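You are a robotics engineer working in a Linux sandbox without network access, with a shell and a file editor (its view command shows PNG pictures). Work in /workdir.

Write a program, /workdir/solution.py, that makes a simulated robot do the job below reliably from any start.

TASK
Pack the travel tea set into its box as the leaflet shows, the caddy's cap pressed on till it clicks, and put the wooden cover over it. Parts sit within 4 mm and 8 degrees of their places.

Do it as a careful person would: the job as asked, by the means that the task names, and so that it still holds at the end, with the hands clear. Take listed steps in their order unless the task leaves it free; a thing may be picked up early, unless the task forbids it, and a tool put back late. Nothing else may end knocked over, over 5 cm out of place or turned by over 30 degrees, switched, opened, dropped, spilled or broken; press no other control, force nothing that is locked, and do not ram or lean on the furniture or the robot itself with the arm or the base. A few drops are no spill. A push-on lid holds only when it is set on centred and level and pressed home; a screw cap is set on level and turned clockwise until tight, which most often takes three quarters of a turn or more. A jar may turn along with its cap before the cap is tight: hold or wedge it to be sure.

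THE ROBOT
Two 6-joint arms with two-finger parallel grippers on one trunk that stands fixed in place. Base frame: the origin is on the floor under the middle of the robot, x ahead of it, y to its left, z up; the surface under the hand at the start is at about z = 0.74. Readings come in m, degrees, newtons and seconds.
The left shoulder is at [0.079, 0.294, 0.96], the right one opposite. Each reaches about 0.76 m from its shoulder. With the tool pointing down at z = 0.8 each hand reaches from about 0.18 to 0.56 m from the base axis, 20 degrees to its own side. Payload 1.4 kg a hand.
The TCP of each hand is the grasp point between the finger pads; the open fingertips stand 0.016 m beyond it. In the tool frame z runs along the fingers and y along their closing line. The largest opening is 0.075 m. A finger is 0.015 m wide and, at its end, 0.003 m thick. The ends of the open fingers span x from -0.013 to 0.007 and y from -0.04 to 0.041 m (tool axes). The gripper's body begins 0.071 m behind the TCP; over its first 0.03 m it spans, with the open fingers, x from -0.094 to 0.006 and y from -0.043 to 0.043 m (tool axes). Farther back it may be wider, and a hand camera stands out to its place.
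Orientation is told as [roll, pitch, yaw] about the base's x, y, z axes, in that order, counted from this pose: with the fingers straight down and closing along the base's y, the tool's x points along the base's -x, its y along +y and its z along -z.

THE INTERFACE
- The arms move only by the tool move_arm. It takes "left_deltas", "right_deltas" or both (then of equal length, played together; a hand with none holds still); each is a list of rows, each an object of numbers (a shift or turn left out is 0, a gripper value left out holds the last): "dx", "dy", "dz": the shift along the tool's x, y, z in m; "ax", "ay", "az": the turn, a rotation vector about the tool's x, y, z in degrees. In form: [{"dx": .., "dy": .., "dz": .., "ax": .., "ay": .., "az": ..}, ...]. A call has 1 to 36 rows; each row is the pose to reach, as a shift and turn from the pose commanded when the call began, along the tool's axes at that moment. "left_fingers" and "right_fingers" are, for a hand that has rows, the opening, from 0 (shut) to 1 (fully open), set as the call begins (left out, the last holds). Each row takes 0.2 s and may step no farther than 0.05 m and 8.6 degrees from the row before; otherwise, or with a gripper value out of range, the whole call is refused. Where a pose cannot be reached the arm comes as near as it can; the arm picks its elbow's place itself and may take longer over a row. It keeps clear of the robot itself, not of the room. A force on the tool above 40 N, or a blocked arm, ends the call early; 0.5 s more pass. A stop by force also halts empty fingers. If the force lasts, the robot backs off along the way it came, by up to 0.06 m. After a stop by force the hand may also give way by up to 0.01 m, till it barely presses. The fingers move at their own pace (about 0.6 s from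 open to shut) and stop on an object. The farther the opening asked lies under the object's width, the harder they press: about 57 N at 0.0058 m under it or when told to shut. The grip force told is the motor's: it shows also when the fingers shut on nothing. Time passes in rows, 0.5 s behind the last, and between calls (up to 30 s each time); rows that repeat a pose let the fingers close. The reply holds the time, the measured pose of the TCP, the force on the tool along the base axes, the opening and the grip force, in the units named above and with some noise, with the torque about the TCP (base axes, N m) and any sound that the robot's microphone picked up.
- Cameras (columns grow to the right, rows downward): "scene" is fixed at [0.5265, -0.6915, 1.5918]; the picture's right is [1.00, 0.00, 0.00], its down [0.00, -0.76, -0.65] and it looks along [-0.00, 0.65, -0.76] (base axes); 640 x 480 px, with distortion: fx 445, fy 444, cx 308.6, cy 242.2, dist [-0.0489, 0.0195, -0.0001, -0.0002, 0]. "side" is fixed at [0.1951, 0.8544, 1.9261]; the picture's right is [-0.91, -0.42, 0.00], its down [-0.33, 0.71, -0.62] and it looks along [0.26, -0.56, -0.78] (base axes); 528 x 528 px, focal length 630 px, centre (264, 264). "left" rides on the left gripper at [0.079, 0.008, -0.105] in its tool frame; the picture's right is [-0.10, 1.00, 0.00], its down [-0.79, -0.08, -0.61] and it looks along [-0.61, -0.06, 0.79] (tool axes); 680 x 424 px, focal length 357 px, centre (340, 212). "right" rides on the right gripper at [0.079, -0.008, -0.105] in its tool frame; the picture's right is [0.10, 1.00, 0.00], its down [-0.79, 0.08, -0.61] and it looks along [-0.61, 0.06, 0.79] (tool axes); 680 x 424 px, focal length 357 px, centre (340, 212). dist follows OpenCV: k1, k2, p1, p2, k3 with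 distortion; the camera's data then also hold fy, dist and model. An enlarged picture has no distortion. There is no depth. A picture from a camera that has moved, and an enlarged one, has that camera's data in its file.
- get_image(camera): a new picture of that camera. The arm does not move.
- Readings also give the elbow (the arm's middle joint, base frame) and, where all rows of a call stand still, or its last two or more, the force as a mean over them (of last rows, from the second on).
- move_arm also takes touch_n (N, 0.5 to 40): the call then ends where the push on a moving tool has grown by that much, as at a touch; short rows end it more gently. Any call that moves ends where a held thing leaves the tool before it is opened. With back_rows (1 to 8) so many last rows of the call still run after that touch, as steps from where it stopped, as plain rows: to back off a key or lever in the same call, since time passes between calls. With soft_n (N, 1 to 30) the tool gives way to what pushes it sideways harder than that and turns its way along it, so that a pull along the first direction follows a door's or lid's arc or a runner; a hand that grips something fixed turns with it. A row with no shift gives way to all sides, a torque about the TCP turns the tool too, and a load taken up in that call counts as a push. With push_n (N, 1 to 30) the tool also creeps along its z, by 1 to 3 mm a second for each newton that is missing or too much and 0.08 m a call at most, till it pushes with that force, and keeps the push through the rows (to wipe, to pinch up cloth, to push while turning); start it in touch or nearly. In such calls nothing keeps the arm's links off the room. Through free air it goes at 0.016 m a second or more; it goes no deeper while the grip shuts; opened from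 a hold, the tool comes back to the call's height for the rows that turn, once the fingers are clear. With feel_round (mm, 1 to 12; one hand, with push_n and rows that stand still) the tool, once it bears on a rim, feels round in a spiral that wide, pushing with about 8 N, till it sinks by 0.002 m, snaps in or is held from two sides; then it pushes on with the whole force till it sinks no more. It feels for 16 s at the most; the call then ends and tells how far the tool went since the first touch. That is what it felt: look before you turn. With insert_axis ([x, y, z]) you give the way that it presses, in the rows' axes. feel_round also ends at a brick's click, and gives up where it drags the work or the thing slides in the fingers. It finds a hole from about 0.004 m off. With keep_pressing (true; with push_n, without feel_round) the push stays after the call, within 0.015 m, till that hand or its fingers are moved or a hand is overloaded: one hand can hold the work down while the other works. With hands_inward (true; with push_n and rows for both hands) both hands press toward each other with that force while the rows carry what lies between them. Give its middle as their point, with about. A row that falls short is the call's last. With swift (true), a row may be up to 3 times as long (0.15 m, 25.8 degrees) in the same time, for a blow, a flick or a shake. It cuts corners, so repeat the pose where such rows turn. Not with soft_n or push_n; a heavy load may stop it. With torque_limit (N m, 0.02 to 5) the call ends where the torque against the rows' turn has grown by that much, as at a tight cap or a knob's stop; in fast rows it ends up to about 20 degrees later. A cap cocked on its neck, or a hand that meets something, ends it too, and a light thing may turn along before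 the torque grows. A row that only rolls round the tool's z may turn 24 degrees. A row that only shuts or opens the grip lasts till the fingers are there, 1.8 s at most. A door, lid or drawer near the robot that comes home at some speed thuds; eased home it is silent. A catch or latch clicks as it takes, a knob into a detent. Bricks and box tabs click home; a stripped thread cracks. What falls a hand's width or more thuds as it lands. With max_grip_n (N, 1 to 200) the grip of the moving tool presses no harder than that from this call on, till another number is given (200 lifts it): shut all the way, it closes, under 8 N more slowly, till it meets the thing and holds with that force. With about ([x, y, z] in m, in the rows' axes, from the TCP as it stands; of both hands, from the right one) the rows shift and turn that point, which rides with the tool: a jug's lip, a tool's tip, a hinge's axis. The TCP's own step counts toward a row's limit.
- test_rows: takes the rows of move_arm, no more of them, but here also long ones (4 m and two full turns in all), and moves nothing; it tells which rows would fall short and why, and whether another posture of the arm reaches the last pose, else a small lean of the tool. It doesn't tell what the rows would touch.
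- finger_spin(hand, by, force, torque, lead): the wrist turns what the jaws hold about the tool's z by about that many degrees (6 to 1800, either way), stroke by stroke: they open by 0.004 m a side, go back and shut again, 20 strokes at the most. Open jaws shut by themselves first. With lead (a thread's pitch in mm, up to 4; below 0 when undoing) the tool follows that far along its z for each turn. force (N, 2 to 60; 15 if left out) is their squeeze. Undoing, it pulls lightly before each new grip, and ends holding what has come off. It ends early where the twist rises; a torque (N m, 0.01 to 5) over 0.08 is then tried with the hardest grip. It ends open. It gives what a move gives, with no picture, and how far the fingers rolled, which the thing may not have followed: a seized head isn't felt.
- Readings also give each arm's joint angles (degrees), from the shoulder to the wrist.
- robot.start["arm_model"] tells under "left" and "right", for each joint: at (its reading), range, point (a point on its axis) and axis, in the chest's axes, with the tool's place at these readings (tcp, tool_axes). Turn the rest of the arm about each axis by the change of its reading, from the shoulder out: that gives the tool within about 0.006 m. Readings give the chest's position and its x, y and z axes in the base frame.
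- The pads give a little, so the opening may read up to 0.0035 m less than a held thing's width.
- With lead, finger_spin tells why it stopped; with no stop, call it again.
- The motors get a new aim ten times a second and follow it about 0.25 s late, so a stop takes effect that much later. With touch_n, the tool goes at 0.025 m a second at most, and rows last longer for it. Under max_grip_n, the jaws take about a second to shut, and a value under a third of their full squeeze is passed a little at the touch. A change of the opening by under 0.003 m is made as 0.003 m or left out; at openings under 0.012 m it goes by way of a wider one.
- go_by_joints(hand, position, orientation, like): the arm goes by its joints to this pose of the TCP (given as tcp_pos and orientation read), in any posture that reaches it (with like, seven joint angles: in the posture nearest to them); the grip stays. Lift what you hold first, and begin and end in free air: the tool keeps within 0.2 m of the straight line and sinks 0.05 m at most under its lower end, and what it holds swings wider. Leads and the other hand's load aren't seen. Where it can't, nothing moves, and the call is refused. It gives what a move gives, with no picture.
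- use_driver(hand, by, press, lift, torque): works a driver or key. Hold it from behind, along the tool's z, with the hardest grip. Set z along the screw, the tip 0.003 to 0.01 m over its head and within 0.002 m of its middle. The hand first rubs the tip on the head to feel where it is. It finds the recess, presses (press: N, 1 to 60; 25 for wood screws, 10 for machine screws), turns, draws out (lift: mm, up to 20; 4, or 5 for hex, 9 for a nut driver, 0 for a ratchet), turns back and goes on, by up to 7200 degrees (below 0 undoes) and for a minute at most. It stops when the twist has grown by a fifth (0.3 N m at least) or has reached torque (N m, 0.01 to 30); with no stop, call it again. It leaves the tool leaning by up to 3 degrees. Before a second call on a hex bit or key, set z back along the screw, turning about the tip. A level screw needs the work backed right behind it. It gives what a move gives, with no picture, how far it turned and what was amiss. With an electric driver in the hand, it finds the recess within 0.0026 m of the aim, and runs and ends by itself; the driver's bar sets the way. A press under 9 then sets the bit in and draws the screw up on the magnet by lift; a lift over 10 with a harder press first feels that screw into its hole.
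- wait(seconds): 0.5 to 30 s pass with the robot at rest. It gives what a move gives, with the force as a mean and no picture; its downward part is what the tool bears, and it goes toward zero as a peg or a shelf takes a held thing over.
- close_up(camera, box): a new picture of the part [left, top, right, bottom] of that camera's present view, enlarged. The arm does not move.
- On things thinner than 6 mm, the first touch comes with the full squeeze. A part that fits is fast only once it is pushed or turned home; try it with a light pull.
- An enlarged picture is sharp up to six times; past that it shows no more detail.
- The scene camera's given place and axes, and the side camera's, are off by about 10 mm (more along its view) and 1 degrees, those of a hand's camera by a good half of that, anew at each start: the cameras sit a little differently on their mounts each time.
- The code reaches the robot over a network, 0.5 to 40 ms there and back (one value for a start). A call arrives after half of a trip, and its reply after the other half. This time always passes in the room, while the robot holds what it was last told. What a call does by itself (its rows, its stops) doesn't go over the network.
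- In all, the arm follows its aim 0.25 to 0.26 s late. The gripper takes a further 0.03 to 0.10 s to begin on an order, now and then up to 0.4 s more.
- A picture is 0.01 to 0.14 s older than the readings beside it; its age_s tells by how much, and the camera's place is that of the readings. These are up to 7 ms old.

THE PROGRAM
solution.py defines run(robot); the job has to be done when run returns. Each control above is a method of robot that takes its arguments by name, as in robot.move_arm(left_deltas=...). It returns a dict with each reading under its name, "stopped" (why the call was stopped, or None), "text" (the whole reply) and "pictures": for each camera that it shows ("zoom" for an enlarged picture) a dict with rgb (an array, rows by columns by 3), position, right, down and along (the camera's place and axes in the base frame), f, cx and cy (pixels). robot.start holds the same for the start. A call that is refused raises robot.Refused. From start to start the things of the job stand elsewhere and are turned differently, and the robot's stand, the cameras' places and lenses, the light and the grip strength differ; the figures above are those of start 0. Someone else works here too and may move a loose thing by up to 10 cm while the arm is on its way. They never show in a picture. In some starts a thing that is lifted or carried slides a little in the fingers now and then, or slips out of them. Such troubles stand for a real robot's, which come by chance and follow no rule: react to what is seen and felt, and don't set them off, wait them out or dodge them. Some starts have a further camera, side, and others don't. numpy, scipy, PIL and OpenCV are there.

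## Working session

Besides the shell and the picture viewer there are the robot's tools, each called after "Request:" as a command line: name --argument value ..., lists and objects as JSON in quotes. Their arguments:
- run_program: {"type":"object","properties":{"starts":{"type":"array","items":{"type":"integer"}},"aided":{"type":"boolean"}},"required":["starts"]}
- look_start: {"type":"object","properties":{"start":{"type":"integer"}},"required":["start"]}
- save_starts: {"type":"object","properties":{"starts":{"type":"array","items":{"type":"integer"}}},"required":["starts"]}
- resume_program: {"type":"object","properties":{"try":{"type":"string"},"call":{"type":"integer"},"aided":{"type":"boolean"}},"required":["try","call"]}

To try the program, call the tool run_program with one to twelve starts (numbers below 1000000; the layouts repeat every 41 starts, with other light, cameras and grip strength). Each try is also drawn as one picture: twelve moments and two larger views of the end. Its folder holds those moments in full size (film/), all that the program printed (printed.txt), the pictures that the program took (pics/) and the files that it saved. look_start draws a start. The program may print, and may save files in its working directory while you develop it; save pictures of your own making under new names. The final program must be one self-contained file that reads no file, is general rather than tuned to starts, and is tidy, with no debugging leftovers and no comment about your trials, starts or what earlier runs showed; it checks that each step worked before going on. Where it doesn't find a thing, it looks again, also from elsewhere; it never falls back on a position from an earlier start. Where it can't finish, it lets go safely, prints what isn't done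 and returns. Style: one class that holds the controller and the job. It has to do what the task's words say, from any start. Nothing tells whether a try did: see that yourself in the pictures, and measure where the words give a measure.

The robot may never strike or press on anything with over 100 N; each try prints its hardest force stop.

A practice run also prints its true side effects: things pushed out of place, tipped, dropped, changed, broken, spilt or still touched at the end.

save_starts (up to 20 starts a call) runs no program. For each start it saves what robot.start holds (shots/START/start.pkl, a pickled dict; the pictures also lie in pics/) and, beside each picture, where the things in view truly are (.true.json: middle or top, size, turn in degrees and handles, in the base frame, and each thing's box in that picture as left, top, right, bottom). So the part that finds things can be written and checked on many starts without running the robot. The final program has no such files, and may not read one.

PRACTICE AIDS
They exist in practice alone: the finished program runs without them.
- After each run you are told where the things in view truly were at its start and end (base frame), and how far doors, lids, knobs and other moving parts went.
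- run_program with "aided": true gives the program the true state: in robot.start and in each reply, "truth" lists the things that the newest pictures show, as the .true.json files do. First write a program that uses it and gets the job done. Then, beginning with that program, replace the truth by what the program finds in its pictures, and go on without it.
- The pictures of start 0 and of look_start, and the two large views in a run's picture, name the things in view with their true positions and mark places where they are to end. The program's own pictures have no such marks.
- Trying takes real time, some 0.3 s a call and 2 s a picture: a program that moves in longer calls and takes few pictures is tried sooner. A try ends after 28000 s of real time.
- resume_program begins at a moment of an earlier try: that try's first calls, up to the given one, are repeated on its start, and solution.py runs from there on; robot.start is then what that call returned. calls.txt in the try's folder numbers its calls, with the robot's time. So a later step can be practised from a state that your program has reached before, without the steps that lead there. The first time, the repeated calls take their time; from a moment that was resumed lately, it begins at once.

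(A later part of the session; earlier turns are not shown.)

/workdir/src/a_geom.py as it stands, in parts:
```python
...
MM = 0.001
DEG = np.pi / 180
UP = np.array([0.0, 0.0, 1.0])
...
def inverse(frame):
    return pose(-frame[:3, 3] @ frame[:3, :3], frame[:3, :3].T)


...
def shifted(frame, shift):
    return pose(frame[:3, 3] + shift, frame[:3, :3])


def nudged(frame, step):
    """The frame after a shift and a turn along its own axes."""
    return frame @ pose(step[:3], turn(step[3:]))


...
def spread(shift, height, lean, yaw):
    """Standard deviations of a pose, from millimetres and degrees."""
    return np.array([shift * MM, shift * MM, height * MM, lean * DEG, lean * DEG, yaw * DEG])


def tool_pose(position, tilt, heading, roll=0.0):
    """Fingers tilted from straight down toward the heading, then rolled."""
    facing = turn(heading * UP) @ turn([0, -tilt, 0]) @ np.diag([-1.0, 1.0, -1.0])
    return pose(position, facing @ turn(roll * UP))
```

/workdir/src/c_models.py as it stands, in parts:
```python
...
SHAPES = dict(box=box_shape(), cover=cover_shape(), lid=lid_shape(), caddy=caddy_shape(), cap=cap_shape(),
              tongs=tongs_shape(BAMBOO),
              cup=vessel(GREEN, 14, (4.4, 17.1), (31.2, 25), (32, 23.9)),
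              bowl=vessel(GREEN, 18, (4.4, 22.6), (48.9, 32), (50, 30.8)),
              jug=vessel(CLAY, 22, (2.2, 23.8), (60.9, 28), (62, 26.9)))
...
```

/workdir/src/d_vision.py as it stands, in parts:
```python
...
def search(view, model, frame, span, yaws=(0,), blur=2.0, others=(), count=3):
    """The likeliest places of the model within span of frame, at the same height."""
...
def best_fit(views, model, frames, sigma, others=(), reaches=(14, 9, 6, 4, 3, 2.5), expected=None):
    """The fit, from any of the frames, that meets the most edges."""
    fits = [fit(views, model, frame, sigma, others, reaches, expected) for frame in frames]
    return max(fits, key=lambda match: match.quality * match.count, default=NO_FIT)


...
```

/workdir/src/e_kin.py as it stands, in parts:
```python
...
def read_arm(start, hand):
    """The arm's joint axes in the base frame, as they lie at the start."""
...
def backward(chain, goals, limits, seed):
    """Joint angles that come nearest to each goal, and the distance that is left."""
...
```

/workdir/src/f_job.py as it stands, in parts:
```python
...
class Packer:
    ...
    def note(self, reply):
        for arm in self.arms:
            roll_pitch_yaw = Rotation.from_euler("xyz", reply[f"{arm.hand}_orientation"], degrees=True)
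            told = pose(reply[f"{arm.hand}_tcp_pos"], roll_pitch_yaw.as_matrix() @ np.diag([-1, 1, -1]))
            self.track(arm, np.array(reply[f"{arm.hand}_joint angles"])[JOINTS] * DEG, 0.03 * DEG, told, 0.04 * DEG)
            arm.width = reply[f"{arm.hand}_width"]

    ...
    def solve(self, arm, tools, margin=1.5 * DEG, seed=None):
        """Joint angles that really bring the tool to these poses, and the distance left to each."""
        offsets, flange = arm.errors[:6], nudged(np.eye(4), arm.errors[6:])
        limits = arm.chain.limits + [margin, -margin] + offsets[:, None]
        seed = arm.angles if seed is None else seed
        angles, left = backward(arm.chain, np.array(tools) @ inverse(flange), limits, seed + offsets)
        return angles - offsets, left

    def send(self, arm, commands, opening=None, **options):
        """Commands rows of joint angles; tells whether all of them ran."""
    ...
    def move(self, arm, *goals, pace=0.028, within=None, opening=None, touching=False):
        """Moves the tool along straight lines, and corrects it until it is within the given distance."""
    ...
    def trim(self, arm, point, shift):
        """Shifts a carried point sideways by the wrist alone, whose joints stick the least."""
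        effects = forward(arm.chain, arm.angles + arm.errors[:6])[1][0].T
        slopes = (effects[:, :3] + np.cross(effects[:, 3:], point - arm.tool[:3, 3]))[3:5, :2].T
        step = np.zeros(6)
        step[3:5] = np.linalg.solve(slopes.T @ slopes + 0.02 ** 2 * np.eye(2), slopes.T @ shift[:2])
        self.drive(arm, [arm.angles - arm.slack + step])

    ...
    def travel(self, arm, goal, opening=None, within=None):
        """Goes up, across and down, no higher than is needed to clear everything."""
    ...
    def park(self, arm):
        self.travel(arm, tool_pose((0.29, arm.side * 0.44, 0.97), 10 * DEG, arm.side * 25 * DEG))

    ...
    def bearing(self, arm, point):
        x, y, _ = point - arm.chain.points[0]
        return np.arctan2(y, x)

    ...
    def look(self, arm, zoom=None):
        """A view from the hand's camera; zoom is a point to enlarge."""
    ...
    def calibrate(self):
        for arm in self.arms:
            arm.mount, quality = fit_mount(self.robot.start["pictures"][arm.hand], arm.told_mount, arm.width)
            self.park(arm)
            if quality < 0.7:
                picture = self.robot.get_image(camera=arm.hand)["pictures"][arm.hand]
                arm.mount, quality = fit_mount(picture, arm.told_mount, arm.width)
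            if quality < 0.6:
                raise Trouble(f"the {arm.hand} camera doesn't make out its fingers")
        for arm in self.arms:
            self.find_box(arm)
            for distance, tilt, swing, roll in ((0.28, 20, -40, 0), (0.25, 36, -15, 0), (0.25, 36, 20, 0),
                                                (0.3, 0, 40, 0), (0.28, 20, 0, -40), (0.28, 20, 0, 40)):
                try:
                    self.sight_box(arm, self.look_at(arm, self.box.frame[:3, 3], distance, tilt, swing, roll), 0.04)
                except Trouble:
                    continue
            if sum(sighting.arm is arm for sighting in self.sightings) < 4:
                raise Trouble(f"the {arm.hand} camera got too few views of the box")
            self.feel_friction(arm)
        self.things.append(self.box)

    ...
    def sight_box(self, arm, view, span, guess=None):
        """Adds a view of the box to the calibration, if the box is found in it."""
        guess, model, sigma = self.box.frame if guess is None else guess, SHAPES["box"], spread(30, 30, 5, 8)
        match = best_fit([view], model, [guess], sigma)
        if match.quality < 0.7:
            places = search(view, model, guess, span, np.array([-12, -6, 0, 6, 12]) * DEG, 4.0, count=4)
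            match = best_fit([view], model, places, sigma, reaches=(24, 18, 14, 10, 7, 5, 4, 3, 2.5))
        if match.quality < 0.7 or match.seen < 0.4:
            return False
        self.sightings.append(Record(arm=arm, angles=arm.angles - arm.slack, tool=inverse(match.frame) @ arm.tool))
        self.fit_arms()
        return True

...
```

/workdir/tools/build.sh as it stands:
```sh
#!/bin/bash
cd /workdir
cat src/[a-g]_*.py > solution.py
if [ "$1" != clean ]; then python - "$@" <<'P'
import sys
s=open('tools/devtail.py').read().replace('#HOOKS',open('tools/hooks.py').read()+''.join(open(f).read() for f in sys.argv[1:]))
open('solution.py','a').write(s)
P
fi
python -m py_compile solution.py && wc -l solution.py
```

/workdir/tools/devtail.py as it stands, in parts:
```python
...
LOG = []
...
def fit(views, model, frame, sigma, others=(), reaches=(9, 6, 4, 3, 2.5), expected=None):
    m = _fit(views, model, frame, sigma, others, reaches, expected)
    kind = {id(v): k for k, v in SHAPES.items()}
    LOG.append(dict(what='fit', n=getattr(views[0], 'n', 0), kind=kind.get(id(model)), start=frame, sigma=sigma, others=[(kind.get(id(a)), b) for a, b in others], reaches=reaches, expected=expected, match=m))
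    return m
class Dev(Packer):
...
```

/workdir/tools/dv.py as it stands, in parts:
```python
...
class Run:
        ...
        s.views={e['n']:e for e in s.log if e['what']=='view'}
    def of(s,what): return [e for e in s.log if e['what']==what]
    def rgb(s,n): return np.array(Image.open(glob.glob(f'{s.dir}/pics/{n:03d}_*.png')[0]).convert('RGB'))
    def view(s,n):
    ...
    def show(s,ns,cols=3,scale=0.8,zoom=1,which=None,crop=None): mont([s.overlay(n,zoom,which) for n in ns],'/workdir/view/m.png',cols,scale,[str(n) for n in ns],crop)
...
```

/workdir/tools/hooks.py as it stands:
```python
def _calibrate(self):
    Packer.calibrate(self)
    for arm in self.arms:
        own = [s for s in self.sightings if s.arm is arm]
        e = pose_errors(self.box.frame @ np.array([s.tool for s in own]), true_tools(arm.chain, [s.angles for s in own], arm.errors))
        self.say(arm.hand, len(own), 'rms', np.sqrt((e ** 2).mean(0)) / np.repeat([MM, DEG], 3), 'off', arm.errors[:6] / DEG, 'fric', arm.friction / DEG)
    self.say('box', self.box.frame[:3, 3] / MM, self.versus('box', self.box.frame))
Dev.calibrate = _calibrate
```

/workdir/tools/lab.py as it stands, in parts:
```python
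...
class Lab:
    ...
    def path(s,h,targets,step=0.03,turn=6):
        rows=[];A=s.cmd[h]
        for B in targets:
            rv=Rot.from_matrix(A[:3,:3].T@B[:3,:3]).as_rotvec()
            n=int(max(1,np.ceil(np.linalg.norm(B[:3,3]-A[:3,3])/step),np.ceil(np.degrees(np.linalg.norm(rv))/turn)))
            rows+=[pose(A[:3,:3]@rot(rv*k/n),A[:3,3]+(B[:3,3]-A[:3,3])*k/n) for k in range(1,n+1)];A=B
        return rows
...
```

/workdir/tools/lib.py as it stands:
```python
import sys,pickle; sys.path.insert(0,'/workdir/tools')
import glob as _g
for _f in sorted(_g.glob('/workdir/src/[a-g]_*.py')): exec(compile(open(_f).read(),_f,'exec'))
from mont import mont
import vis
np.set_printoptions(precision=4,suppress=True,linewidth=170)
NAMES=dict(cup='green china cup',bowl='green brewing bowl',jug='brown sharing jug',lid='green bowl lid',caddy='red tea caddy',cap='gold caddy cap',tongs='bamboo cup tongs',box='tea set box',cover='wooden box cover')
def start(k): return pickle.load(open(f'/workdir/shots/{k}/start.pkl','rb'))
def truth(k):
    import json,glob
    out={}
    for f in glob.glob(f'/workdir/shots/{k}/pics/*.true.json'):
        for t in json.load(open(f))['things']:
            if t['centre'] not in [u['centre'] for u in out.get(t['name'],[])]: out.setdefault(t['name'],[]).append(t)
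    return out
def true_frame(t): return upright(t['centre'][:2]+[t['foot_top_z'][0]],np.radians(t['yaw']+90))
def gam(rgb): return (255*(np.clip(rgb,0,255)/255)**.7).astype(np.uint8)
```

View /workdir/view/m.png

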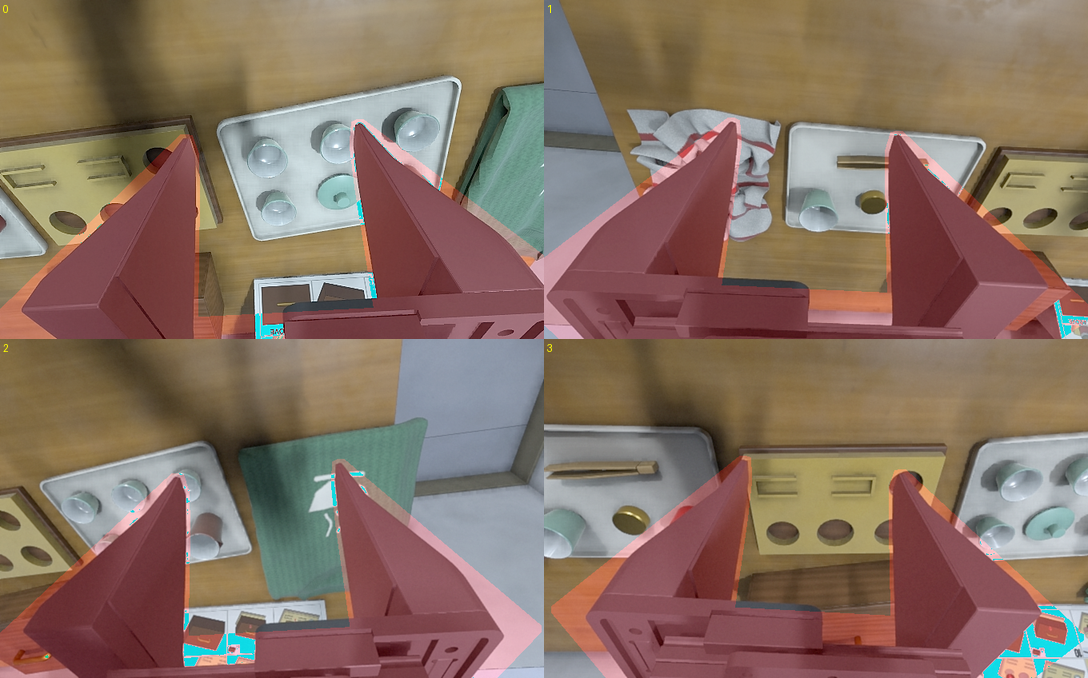

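```bash
cd /workdir; ls runs/007_start1/pics | grep png | head -8; cd tools; sed -i "s#glob.glob(f'{s.dir}/pics/{n:03d}_\*.png')#glob.glob(f'{s.dir}/pics/{n+1:03d}_*.png')#" dv.py; python dv.py 007_start1
```

```text
000_left.png
000_right.png
000_scene.png
000_side.png
006_left.png
009_left.png
011_left.png
014_left.pngTraceback (most recent call last):
  File "/workdir/tools/dv.py", line 28, in <module>
    R=Run(sys.argv[1]); ns=[int(a) for a in sys.argv[2:]] or list(R.views); R.show(ns,*( (1,1,2) if len(ns)==1 else (2,1) if len(ns)<=4 else (3,0.8) if len(ns)<=12 else (4,0.62)))
                                                                            ~~~~~~^^^^^^^^^^^^^^^^^^^^^^^^^^^^^^^^^^^^^^^^^^^^^^^^^^^^^^^^^^^^^^^^^^^^^^^^^^^^^^^^^^^^^^^^^^^^^^^^^
  File "/workdir/tools/dv.py", line 22, in show
    def show(s,ns,cols=3,scale=0.8,zoom=1,which=None,crop=None): mont([s.overlay(n,zoom,which) for n in ns],'/workdir/view/m.png',cols,scale,[str(n) for n in ns],crop)
                                                                       ~~~~~~~~~^^^^^^^^^^^^^^
  File "/workdir/tools/dv.py", line 14, in overlay
    v=s.view(n); im=cv2.resize(gam(s.rgb(n)),None,fx=scale,fy=scale,interpolation=cv2.INTER_CUBIC); best=[]
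  File "/workdir/tools/dv.py", line 11, in view
    e=s.views[n]; v=make_view(dict(rgb=s.rgb(n),f=e['focal'],cx=e['centre'][0]+.5,cy=e['centre'][1]+.5),e['camera']); hide_hand(v,e['tool'],e['width']); return v
                                       ~~~~~^^^
  File "/workdir/tools/dv.py", line 9, in rgb
    def rgb(s,n): return np.array(Image.open(glob.glob(f'{s.dir}/pics/{n+1:03d}_*.png')[0]).convert('RGB'))
                                             ~~~~~~~~~~~~~~~~~~~~~~~~~~~~~~~~~~~~~~~~~~^^^
IndexError: list index out of range
```

View /workdir/view/m.png

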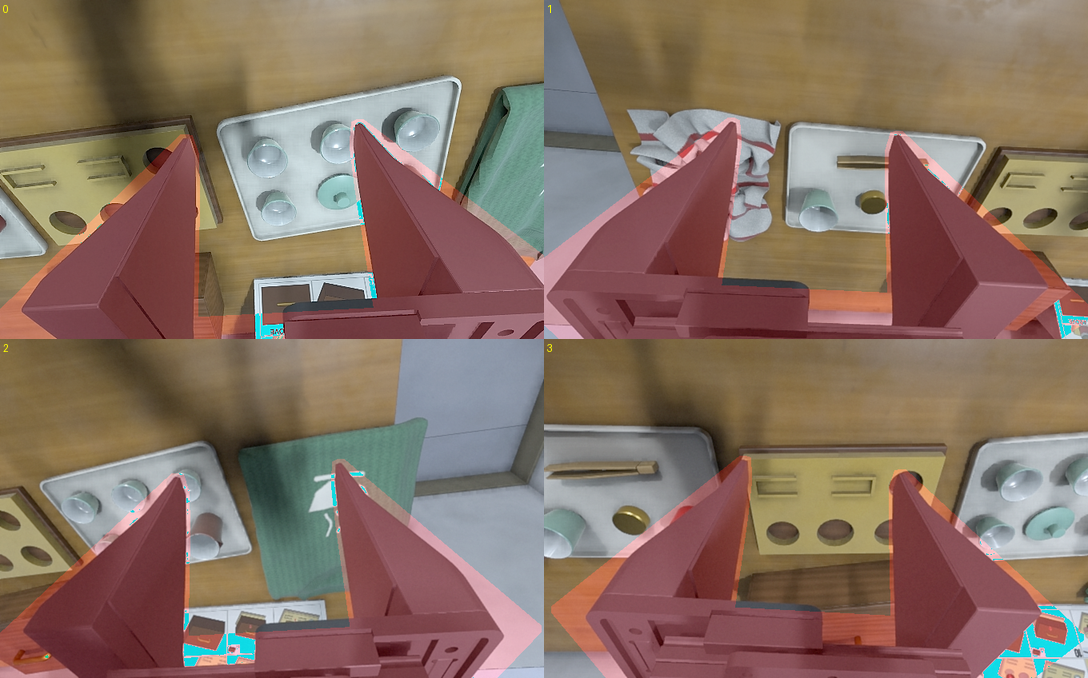

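```bash
cd /workdir; head -8 runs/007_start1/calls.txt; cd tools; python - <<'E'
s=open('dv.py').read()
s=s.replace("    def of(s,what)","        s.files=dict(zip([e['n'] for e in s.log if e['what']=='call' and e['name'] in('get_image','close_up')],sorted([f for f in glob.glob(s.dir+'/pics/*.png') if '/000_' not in f],key=lambda f:int(os.path.basename(f).split('_')[0]))))\n    def of(s,what)")
s=s.replace("glob.glob(f'{s.dir}/pics/{n+1:03d}_*.png')[0]","s.files[n]")
open('dv.py','w').write(s)
E
rm ../view/m.png; python dv.py 007_start1
```

```text
1 4.6 s move_arm
2 9.6 s move_arm
3 14.7 s move_arm
4 14.8 s get_image
5 21.6 s move_arm
6 21.6 s get_image
7 24.9 s move_arm
8 24.9 s get_image
```

View /workdir/view/m.png

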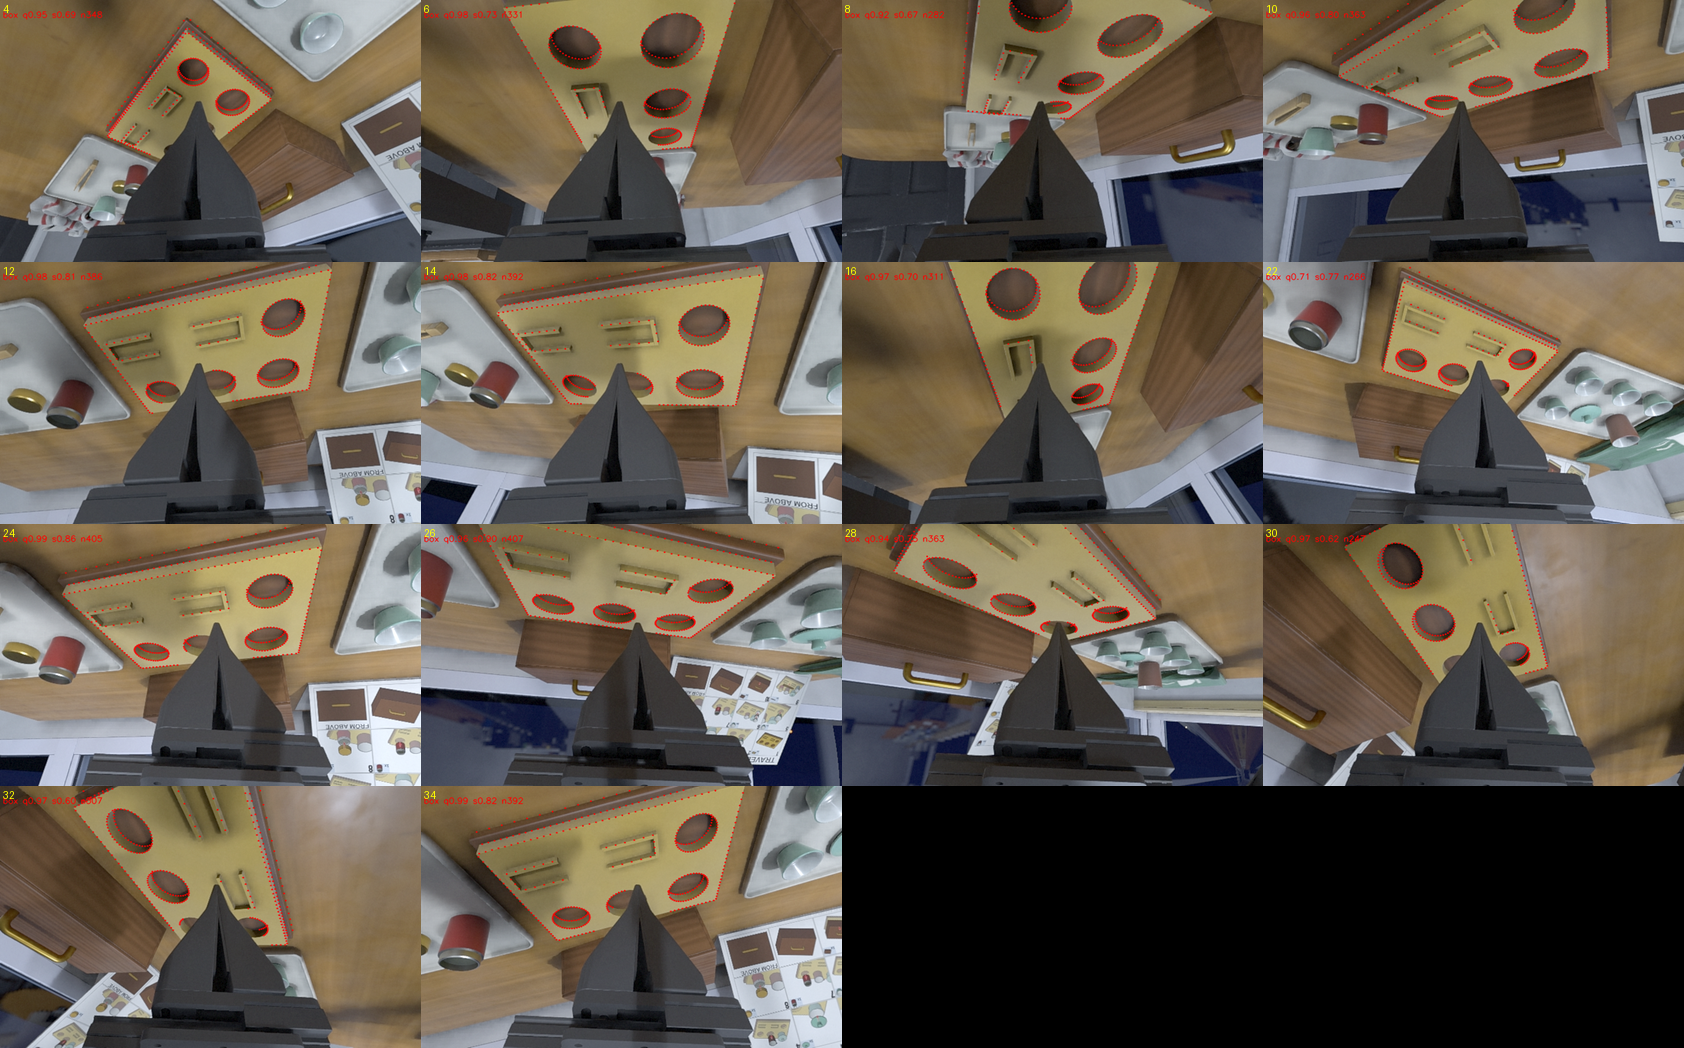

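```bash
cd /workdir; python - <<'E'
p='src/f_job.py'; s=open(p).read()
s=s.replace('''        if match.quality < 0.7:
            places = search(view, model, guess, span, np.array([-12, -6, 0, 6, 12]) * DEG, 4.0, count=4)
            match = best_fit([view], model, places, sigma, reaches=(24, 18, 14, 10, 7, 5, 4, 3, 2.5))
        if match.quality < 0.7 or match.seen < 0.4:
''','''        if match.quality < 0.9:
            places = search(view, model, guess, span, np.array([-12, -6, 0, 6, 12]) * DEG, 4.0, count=4)
            match = best_fit([view], model, places, sigma, reaches=(24, 18, 14, 10, 7, 5, 4, 3, 2.5))
            leaning = [nudged(match.frame, np.array([0, 0, 0, x, y, 0]) * DEG) for x in (-3, 0, 3) for y in (-3, 0, 3)]
            match = best_fit([view], model, leaning, sigma)
        if match.quality < 0.82 or match.seen < 0.4:
''')
s=s.replace('''((0.28, 20, -40, 0), (0.25, 36, -15, 0), (0.25, 36, 20, 0),
                                                (0.3, 0, 40, 0), (0.28, 20, 0, -40), (0.28, 20, 0, 40))''','''((0.32, 20, -40, 0), (0.3, 34, -15, 0), (0.3, 34, 20, 0),
                                                (0.33, 0, 40, 0), (0.31, 20, 0, -40), (0.31, 20, 0, 40))''')
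open(p,'w').write(s)
E
cat > /tmp/exp.py <<'E'
def _run(self):
    self.calibrate(); arm=self.arms[1]; rng=np.random.default_rng(0)
    c=self.box.frame[:3,3]; P=c+[0.03,-0.08,0.095]
    home=tool_pose(P,25*DEG,self.bearing(arm,P))
    self.travel(arm,home,within=MM)
    def shot(tag):
        v=self.look(arm); m=fit([v],SHAPES['box'],self.box.frame,spread(4,4,1,1))
        LOG.append(dict(what='exp',tag=tag,n=self.robot.n,tool=arm.tool,seen=self.box.frame@inverse(m.frame)@arm.tool,q=m.quality,angles=arm.angles,slack=arm.slack,command=arm.command))
    shot('home')
    for k in range(10):
        d=np.r_[rng.normal(size=2)*2*MM,0]; self.move(arm,shifted(arm.tool,d),pace=0.006); shot('side')
        d=np.r_[rng.normal(size=2)*1*MM,0]; self.trim(arm,arm.tool[:3,3]-0.04*UP,d); shot('trim')
        if k%2==0:
            self.move(arm,shifted(arm.tool,-0.012*UP),pace=0.004); shot('down')
            self.move(arm,shifted(arm.tool,-0.012*UP),pace=0.004)
            self.move(arm,shifted(home,0.03*UP),home); shot('back')
    for k in range(3):
        self.note(self.robot.wait(seconds=2)); LOG.append(dict(what='wait',angles=arm.angles))
    for s in [0.1]*4+[-0.1]*12+[0.1]*10:
        self.send(arm,[arm.command+np.array([s,0,0,0,1.5*s,0])*DEG]*2); shot('j1')
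Dev.run=_run
E
tools/build.sh /tmp/exp.py
```

```text
1009 solution.py
```

Request:
run_program --starts '[1,8]'

```text
start 1: the program ran to its end; ended at 191 s after 162 calls; force stops 0; side effects: none; picture: runs/008_start1/film.png
truly, at the start (base frame, m): tea set box middle [0.47, -0.106, 0.756], turned -88.0 degrees; green brewing bowl middle [0.506, -0.505, 0.769], turned 0.0 degrees; green bowl lid middle [0.501, 0.215, 0.758], turned 5.0 degrees; brown sharing jug middle [0.488, 0.306, 0.775], turned -85.0 degrees; green china cup middle [0.506, 0.123, 0.76], turned 5.0 degrees; green china cup middle [0.399, 0.295, 0.76], turned 5.0 degrees; green china cup middle [0.405, 0.206, 0.76], turned 5.0 degrees; green china cup middle [0.416, 0.116, 0.76], turned 5.0 degrees; red tea caddy middle [0.5, -0.323, 0.774], turned 0.0 degrees; bamboo cup tongs middle [0.415, -0.415, 0.752], turned -86.0 degrees; wooden box cover middle [0.702, -0.109, 0.801], turned -81.0 degrees; gold caddy cap middle [0.502, -0.41, 0.752], turned 0.0 degrees; green t-shirt middle [0.523, 0.518, 0.746], its own corners (two of the hem, then the upper outer ends) [[0.681, 0.567, 0.749], [0.68, 0.474, 0.749], [0.578, 0.42, 0.75], [0.578, 0.617, 0.737]], the middle of its top edge [0.706, 0.521, 0.742], 27% lying open; cream tea tray middle [0.47, -0.415, 0.747], turned -90.0 degrees; cream tea tray middle [0.465, 0.211, 0.747], turned -85.0 degrees
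truly, at the end (base frame, m): tea set box middle [0.397, -0.133, 0.756], turned -91.0 degrees; green brewing bowl middle [0.506, -0.505, 0.769], turned 0.0 degrees; green bowl lid middle [0.501, 0.215, 0.758], turned 5.0 degrees; brown sharing jug middle [0.488, 0.306, 0.775], turned -85.0 degrees; green china cup middle [0.506, 0.123, 0.76], turned 5.0 degrees; green china cup middle [0.399, 0.295, 0.76], turned 5.0 degrees; green china cup middle [0.405, 0.206, 0.76], turned 5.0 degrees; green china cup middle [0.416, 0.116, 0.76], turned 5.0 degrees; red tea caddy middle [0.5, -0.323, 0.774], turned 0.0 degrees; bamboo cup tongs middle [0.415, -0.415, 0.752], turned -86.0 degrees; wooden box cover middle [0.702, -0.109, 0.801], turned -81.0 degrees; gold caddy cap middle [0.502, -0.41, 0.752], turned 0.0 degrees; cream tea tray middle [0.47, -0.415, 0.747], turned -90.0 degrees; green t-shirt middle [0.523, 0.518, 0.746], its own corners (two of the hem, then the upper outer ends) [[0.681, 0.567, 0.749], [0.68, 0.474, 0.749], [0.578, 0.42, 0.75], [0.578, 0.617, 0.737]], the middle of its top edge [0.706, 0.521, 0.742], 27% lying open; cream tea tray middle [0.465, 0.211, 0.747], turned -85.0 degrees
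[37] left 7 rms [0.53 0.7  0.55 0.03 0.09 0.13] off [-1.47  0.5   0.06  3.44  0.55 -3.06] fric [0.34 0.71 0.41 0.44 0.61 0.44]
[37] right 7 rms [0.16 0.49 0.55 0.08 0.06 0.2 ] off [ 1.36  0.18  0.25 -1.08  0.09  2.97] fric [0.26 0.52 0.34 0.34 0.45 0.48]
[37] box [468.67 -93.9  740.  ] 
real 302 cpu 17 sim 190.6 calls 162

start 8: the program ran to its end; ended at 191 s after 162 calls; force stops 0; side effects: none; picture: runs/008_start8/film.png
truly, at the start (base frame, m): tea set box middle [0.46, -0.11, 0.756], turned -90.0 degrees; green brewing bowl middle [0.503, -0.499, 0.769], turned -2.0 degrees; green bowl lid middle [0.506, 0.189, 0.758], turned -1.0 degrees; brown sharing jug middle [0.505, 0.282, 0.775], turned -91.0 degrees; green china cup middle [0.5, 0.098, 0.76], turned -1.0 degrees; green china cup middle [0.415, 0.282, 0.76], turned -1.0 degrees; green china cup middle [0.41, 0.192, 0.76], turned -1.0 degrees; green china cup middle [0.41, 0.102, 0.76], turned -1.0 degrees; red tea caddy middle [0.503, -0.317, 0.774], turned -2.0 degrees; bamboo cup tongs middle [0.415, -0.406, 0.752], turned -88.0 degrees; wooden box cover middle [0.701, -0.122, 0.801], turned -89.0 degrees; gold caddy cap middle [0.502, -0.404, 0.752], turned -2.0 degrees; cream tea tray middle [0.47, -0.408, 0.747], turned -92.0 degrees; green t-shirt middle [0.523, 0.518, 0.746], its own corners (two of the hem, then the upper outer ends) [[0.681, 0.567, 0.749], [0.68, 0.474, 0.747], [0.578, 0.42, 0.75], [0.578, 0.617, 0.737]], the middle of its top edge [0.706, 0.521, 0.742], 27% lying open; cream tea tray middle [0.47, 0.19, 0.747], turned -91.0 degrees
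truly, at the end (base frame, m): tea set box middle [0.46, -0.11, 0.756], turned -90.0 degrees; green brewing bowl middle [0.503, -0.499, 0.769], turned -2.0 degrees; green bowl lid middle [0.506, 0.189, 0.758], turned -1.0 degrees; brown sharing jug middle [0.505, 0.282, 0.775], turned -91.0 degrees; green china cup middle [0.5, 0.098, 0.76], turned -1.0 degrees; green china cup middle [0.415, 0.282, 0.76], turned -1.0 degrees; green china cup middle [0.41, 0.192, 0.76], turned -1.0 degrees; green china cup middle [0.41, 0.102, 0.76], turned -1.0 degrees; red tea caddy middle [0.503, -0.317, 0.774], turned -2.0 degrees; bamboo cup tongs middle [0.415, -0.406, 0.752], turned -88.0 degrees; wooden box cover middle [0.701, -0.122, 0.801], turned -89.0 degrees; gold caddy cap middle [0.502, -0.404, 0.752], turned -2.0 degrees; cream tea tray middle [0.47, -0.408, 0.747], turned -92.0 degrees; green t-shirt middle [0.523, 0.518, 0.746], its own corners (two of the hem, then the upper outer ends) [[0.681, 0.567, 0.749], [0.68, 0.474, 0.747], [0.578, 0.42, 0.75], [0.578, 0.617, 0.737]], the middle of its top edge [0.706, 0.521, 0.742], 27% lying open; cream tea tray middle [0.47, 0.19, 0.747], turned -91.0 degrees
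[37] left 7 rms [0.58 0.58 0.85 0.04 0.05 0.13] off [-0.72  0.47  0.14 -0.8  -1.53  0.68] fric [0.36 0.88 0.37 0.31 0.59 0.36]
[37] right 7 rms [0.27 0.39 0.43 0.06 0.04 0.19] off [ 0.69 -0.01  0.18 -1.14  2.7   1.73] fric [0.2  0.64 0.59 0.57 0.2  0.35]
[37] box [ 464.07 -111.73  740.  ] 
real 300 cpu 17 sim 190.5 calls 162
```

```bash
cd /workdir/tools; python - <<'E'
from dv import *
np.set_printoptions(precision=2,suppress=True,linewidth=200)
for name in ('008_start1','008_start8'):
    R=Run(name); X=R.of('exp'); print(name,[round(e['q'],2) for e in X][:8])
    D={e['n']:e for e in R.of('drive')}
    if name.endswith('8'):
      for a,b in zip(X[:-1],X[1:]):
        if b['tag']=='j1':continue
        d=D[b['n']-1]; print(b['tag'],'want',(d['path'][-1]-d['before'])/DEG,'miss',(d['after']-d['path'][-1])/DEG,d['miss']/MM,'seen-model',(b['seen'][:3,3]-b['tool'][:3,3])/MM)
    print([ (e['angles']-R.of('wait')[0]['angles'])/DEG for e in R.of('wait')][1:])
R=Run('008_start8'); X=[e for e in R.of('exp') if e['tag']=='j1']; ch=read_arm(R.start,'right'); er=R.arms['right'].errors
q0=None
for e in X:
    q=backward(ch,[e['seen']@inverse(nudged(np.eye(4),er[6:]))],np.array([[-9,9]]*6),e['angles'])[0][0]-er[:6]
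    if q0 is None:q0=e['angles']
    print('j1',(np.array([e['command'][0],e['angles'][0],q[0]])-q0[0])/DEG,'j5',(np.array([e['command'][4],e['angles'][4],q[4]])-q0[4])/DEG)
R=Run('008_start1'); R.show([34,min(n for n in R.views if n>37)],2,0.8)
E
```

```text
008_start1 [np.float64(0.06), np.float64(0.07), np.float64(0.05), np.float64(0.08), np.float64(0.08), np.float64(0.09), np.float64(0.07), np.float64(0.07)]
[array([-0.01, -0.  ,  0.  ,  0.  ,  0.  , -0.  ]), array([-0.01, -0.02,  0.  , -0.01, -0.  , -0.  ])]
008_start8 [np.float64(0.95), np.float64(0.94), np.float64(0.93), np.float64(0.94), np.float64(0.93), np.float64(0.94), np.float64(0.93), np.float64(0.94)]
side want [-0.04  0.04 -0.06  0.02 -0.02 -0.04] miss [-0.06  0.03 -0.04 -0.01  0.02  0.04] [ 0.33 -0.44 -0.02] seen-model [-0.1   0.53 -0.14]
trim want [ 0.    0.    0.   -0.13  0.01  0.  ] miss [-0.    0.1  -0.29 -0.65 -0.1  -0.13] [4.05 1.2  1.39] seen-model [-0.04  0.45 -0.02]
down want [ 0.    1.19  1.1  -2.29  0.    0.  ] miss [-0.   -0.12  0.4   0.21 -0.   -0.02] [-2.96 -0.75 -1.3 ] seen-model [0.09 0.45 0.02]
back want [ 0.09 -2.58 -1.73  4.53  0.2   0.11] miss [-0.05 -0.22  0.31 -0.16 -0.14  0.08] [-0.72 -0.09  0.25] seen-model [0.36 0.05 0.16]
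side want [ 0.13 -0.17  0.27 -0.1   0.06  0.12] miss [-0.11  0.13 -0.22  0.06 -0.06 -0.12] [ 0.95 -0.6   0.04] seen-model [ 0.38 -0.3  -0.14]
trim want [ 0.    0.    0.   -0.31 -0.17  0.  ] miss [ 0.15 -0.01  0.11 -0.03  0.17  0.07] [-0.67  0.59 -0.44] seen-model [ 0.12 -0.6  -0.51]
side want [-0.29 -0.38  0.62 -0.24 -0.12 -0.26] miss [ 0.12  0.28 -0.15  0.01 -0.   -0.07] [ 0.05  0.91 -1.34] seen-model [-0.35  0.41 -0.46]
trim want [ 0.    0.    0.    0.12 -0.05  0.  ] miss [-0.07 -0.14  0.25  0.76 -0.24  0.  ] [-4.23 -0.93 -0.98] seen-model [-0.1   0.5  -0.52]
down want [ 0.    1.24  1.06 -2.3   0.    0.  ] miss [-0.   -0.26  0.03 -0.48 -0.   -0.01] [2.37 0.58 2.3 ] seen-model [ 0.11  0.49 -0.02]
back want [ 0.1  -1.74 -3.4   5.26  0.49  0.13] miss [ 0.02 -0.12  0.1  -0.24  0.12  0.34] [0.64 0.21 0.69] seen-model [ 0.26 -0.36  0.  ]
side want [ 0.1  -0.9   1.45 -0.55  0.04  0.09] miss [-0.1   0.29  0.01  0.07 -0.04 -0.09] [-0.8  -0.91 -2.3 ] seen-model [ 0.26 -0.72 -0.56]
trim want [0.   0.   0.   0.29 0.11 0.  ] miss [ 0.2   0.05 -0.    0.68  0.28  0.  ] [-2.99 -0.03 -1.  ] seen-model [ 0.08 -0.58 -0.23]
side want [-0.05 -0.23  0.38 -0.15 -0.02 -0.04] miss [ 0.03  0.18 -0.27 -0.71  0.08  0.04] [4.04 1.08 0.7 ] seen-model [ 0.12 -0.54 -0.43]
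trim want [ 0.    0.    0.   -0.13 -0.25  0.  ] miss [-0.08 -0.16  0.24 -0.07 -0.23 -0.1 ] [-0.79 -0.21  0.07] seen-model [ 0.1   0.07 -0.41]
down want [-0.    1.25  1.06 -2.31 -0.   -0.  ] miss [ 0.   -0.3   0.29  0.15  0.   -0.29] [-1.57 -0.63  0.67] seen-model [ 0.11  0.16 -0.04]
back want [-0.2  -1.16 -4.52  5.45 -0.24  0.01] miss [-0.12  0.11 -0.47  0.36 -0.1  -0.02] [ 1.28 -0.39  1.15] seen-model [-0.15  0.6   0.21]
side want [ 0.37  0.08 -0.13  0.05  0.15  0.34] miss [-0.1   0.06 -0.1   0.28  0.18 -0.11] [-0.3  -1.55 -0.24] seen-model [ 0.1  -0.93 -0.13]
trim want [ 0.    0.    0.    0.12 -0.14  0.  ] miss [ 0.13  0.03 -0.34  0.01 -0.09  0.01] [1.54 1.74 1.42] seen-model [ 0.28 -0.17 -0.15]
side want [-0.04  0.35 -0.58  0.22 -0.02 -0.03] miss [ 0.01 -0.12  0.12  0.01 -0.04 -0.2 ] [-0.49 -0.04  0.3 ] seen-model [-0.04 -0.14 -0.04]
trim want [0.  0.  0.  0.2 0.2 0. ] miss [-0.03  0.15 -0.44  0.24 -0.   -0.02] [1.38 0.07 0.82] seen-model [ 0.19  0.14 -0.14]
down want [-0.    1.17  1.12 -2.29 -0.   -0.  ] miss [-0.04  0.08  0.09 -0.72  0.   -0.01] [ 2.18  0.24 -0.31] seen-model [-0.03  0.28 -0.07]
back want [-0.23 -3.08 -0.29  3.87 -0.34 -0.07] miss [ 0.12 -0.1   0.07 -0.18  0.    0.07] [0.26 1.11 0.59] seen-model [ 0.2   0.6  -0.01]
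side want [ 0.09 -0.15  0.25 -0.09  0.04  0.08] miss [ 0.07  0.12 -0.13  0.09  0.01  0.37] [-0.03  0.77 -0.31] seen-model [ 0.01 -0.54 -0.5 ]
trim want [ 0.    0.    0.    0.21 -0.01  0.  ] miss [ 0.   -0.14  0.42  0.25  0.01  0.  ] [-3.17 -0.85 -1.32] seen-model [ 0.33 -0.55 -0.54]
side want [ 0.16 -0.01  0.01 -0.    0.06  0.14] miss [-0.16  0.07 -0.06  0.05 -0.06 -0.14] [ 0.26 -1.1  -0.29] seen-model [ 0.26 -0.57 -0.4 ]
trim want [ 0.    0.    0.   -0.06 -0.08  0.  ] miss [ 0.22  0.05 -0.05 -0.09  0.08  0.05] [ 0.16  1.58 -0.01] seen-model [ 0.24 -0.49 -0.29]
down want [-0.    1.23  1.07 -2.3  -0.   -0.  ] miss [ 0.    0.11 -0.02 -0.12 -0.1   0.  ] [ 0.23  0.36 -0.63] seen-model [ 0.35 -0.    0.14]
back want [-0.53 -2.38 -2.6   4.74 -0.01 -0.6 ] miss [ 0.08 -0.3   0.52 -0.34  0.01 -0.08] [-1.2   0.22 -0.04] seen-model [ 0.06  0.42 -0.16]
side want [ 0.01 -0.26  0.42 -0.16  0.    0.01] miss [-0.04  0.17 -0.06 -0.15 -0.   -0.01] [ 0.66 -0.13 -0.8 ] seen-model [-0.1   0.53 -0.31]
trim want [ 0.    0.    0.   -0.23 -0.35  0.  ] miss [-0.06 -0.03  0.03  0.03 -0.24 -0.22] [-0.23 -0.04  0.07] seen-model [-0.06  0.57 -0.58]
[array([-0.01, -0.01,  0.  ,  0.01,  0.  , -0.  ]), array([-0.01, -0.02,  0.01,  0.01,  0.  , -0.01])]
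j1 [0.01 0.   0.02] j5 [ 0.08  0.   -0.3 ]
j1 [0.11 0.14 0.02] j5 [0.23 0.36 0.02]
j1 [0.21 0.15 0.02] j5 [0.38 0.36 0.03]
j1 [0.31 0.16 0.03] j5 [0.53 0.36 0.06]
j1 [0.21 0.16 0.02] j5 [0.38 0.36 0.03]
j1 [0.11 0.18 0.03] j5 [0.23 0.36 0.03]
j1 [0.01 0.18 0.03] j5 [0.08 0.36 0.03]
j1 [-0.09  0.07  0.03] j5 [-0.07  0.33  0.04]
j1 [-0.19 -0.08 -0.04] j5 [-0.22 -0.1  -0.38]
j1 [-0.29 -0.09 -0.03] j5 [-0.37 -0.1  -0.36]
j1 [-0.39 -0.09 -0.05] j5 [-0.52 -0.1  -0.38]
j1 [-0.49 -0.19 -0.12] j5 [-0.67 -0.1  -0.39]
j1 [-0.59 -0.29 -0.23] j5 [-0.82 -0.45 -0.71]
j1 [-0.69 -0.29 -0.24] j5 [-0.97 -0.45 -0.72]
j1 [-0.79 -0.4  -0.35] j5 [-1.12 -0.78 -1.03]
j1 [-0.89 -0.54 -0.49] j5 [-1.27 -0.81 -1.08]
j1 [-0.79 -0.54 -0.5 ] j5 [-1.12 -0.82 -1.08]
j1 [-0.69 -0.55 -0.5 ] j5 [-0.97 -0.81 -1.07]
j1 [-0.59 -0.52 -0.51] j5 [-0.82 -0.78 -1.09]
j1 [-0.49 -0.51 -0.51] j5 [-0.67 -0.78 -1.08]
j1 [-0.39 -0.34 -0.5 ] j5 [-0.52 -0.4  -0.75]
j1 [-0.29 -0.34 -0.5 ] j5 [-0.37 -0.4  -0.75]
j1 [-0.19 -0.34 -0.5 ] j5 [-0.22 -0.4  -0.75]
j1 [-0.09 -0.27 -0.49] j5 [-0.07 -0.35 -0.69]
j1 [ 0.01 -0.17 -0.43] j5 [ 0.08 -0.05 -0.43]
j1 [ 0.11 -0.16 -0.42] j5 [ 0.23 -0.04 -0.44]
```

View /workdir/runs/008_start1/film.png

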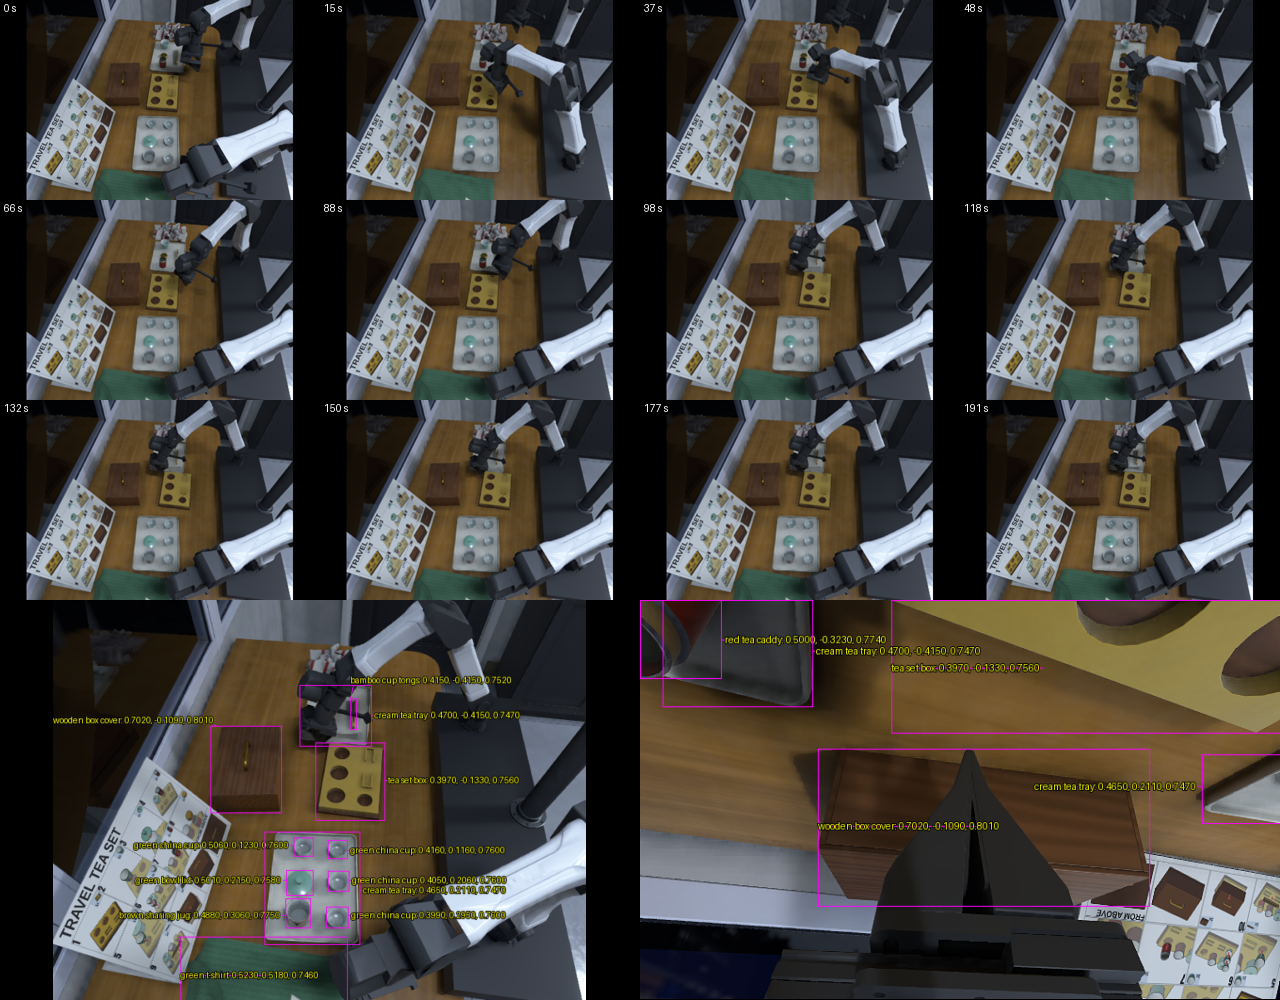

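```bash
cd /workdir; cat > /tmp/exp.py <<'E'
def _run(self):
    arm=self.arms[1]; self.park(self.arms[0]); rng=np.random.default_rng(0)
    P=np.array([0.5,-0.2,0.9]); home=tool_pose(P,25*DEG,self.bearing(arm,P)); self.travel(arm,home)
    def rec(tag): LOG.append(dict(what='exp',tag=tag,angles=arm.angles,command=arm.command,tool=arm.tool))
    sg=np.array([1,1,1,-1,1,1])*DEG
    for s in [0.15]*14+[-0.15]*24:
        self.send(arm,[arm.command+s*sg]*2); rec('stair')
    for name,marks in dict(slow=np.linspace(24,0,13)[1:],ease=[20,14,8,4,1.5,0],mid=[20,15,10,5,0],fast=[12,0]).items():
        for k in range(8):
            off=np.r_[rng.normal(size=2)*2*MM,0]; goal=shifted(home,off)
            up=self.solve(arm,[shifted(goal,z*MM*UP) for z in (12,25)])[0]; self.send(arm,list(up))
            path=self.solve(arm,[shifted(goal,z*MM*UP) for z in marks])[0]
            lead=np.sign(path[-1]-up[-1])*np.array([0,0.6,0.35,0.3,0,0])*DEG
            self.send(arm,list(path+lead)+[path[-1]+lead]); rec(name); LOG[-1]['goal']=goal; LOG[-1]['q']=path[-1]
Dev.run=_run
E
tools/build.sh /tmp/exp.py
```

```text
1003 solution.py
```

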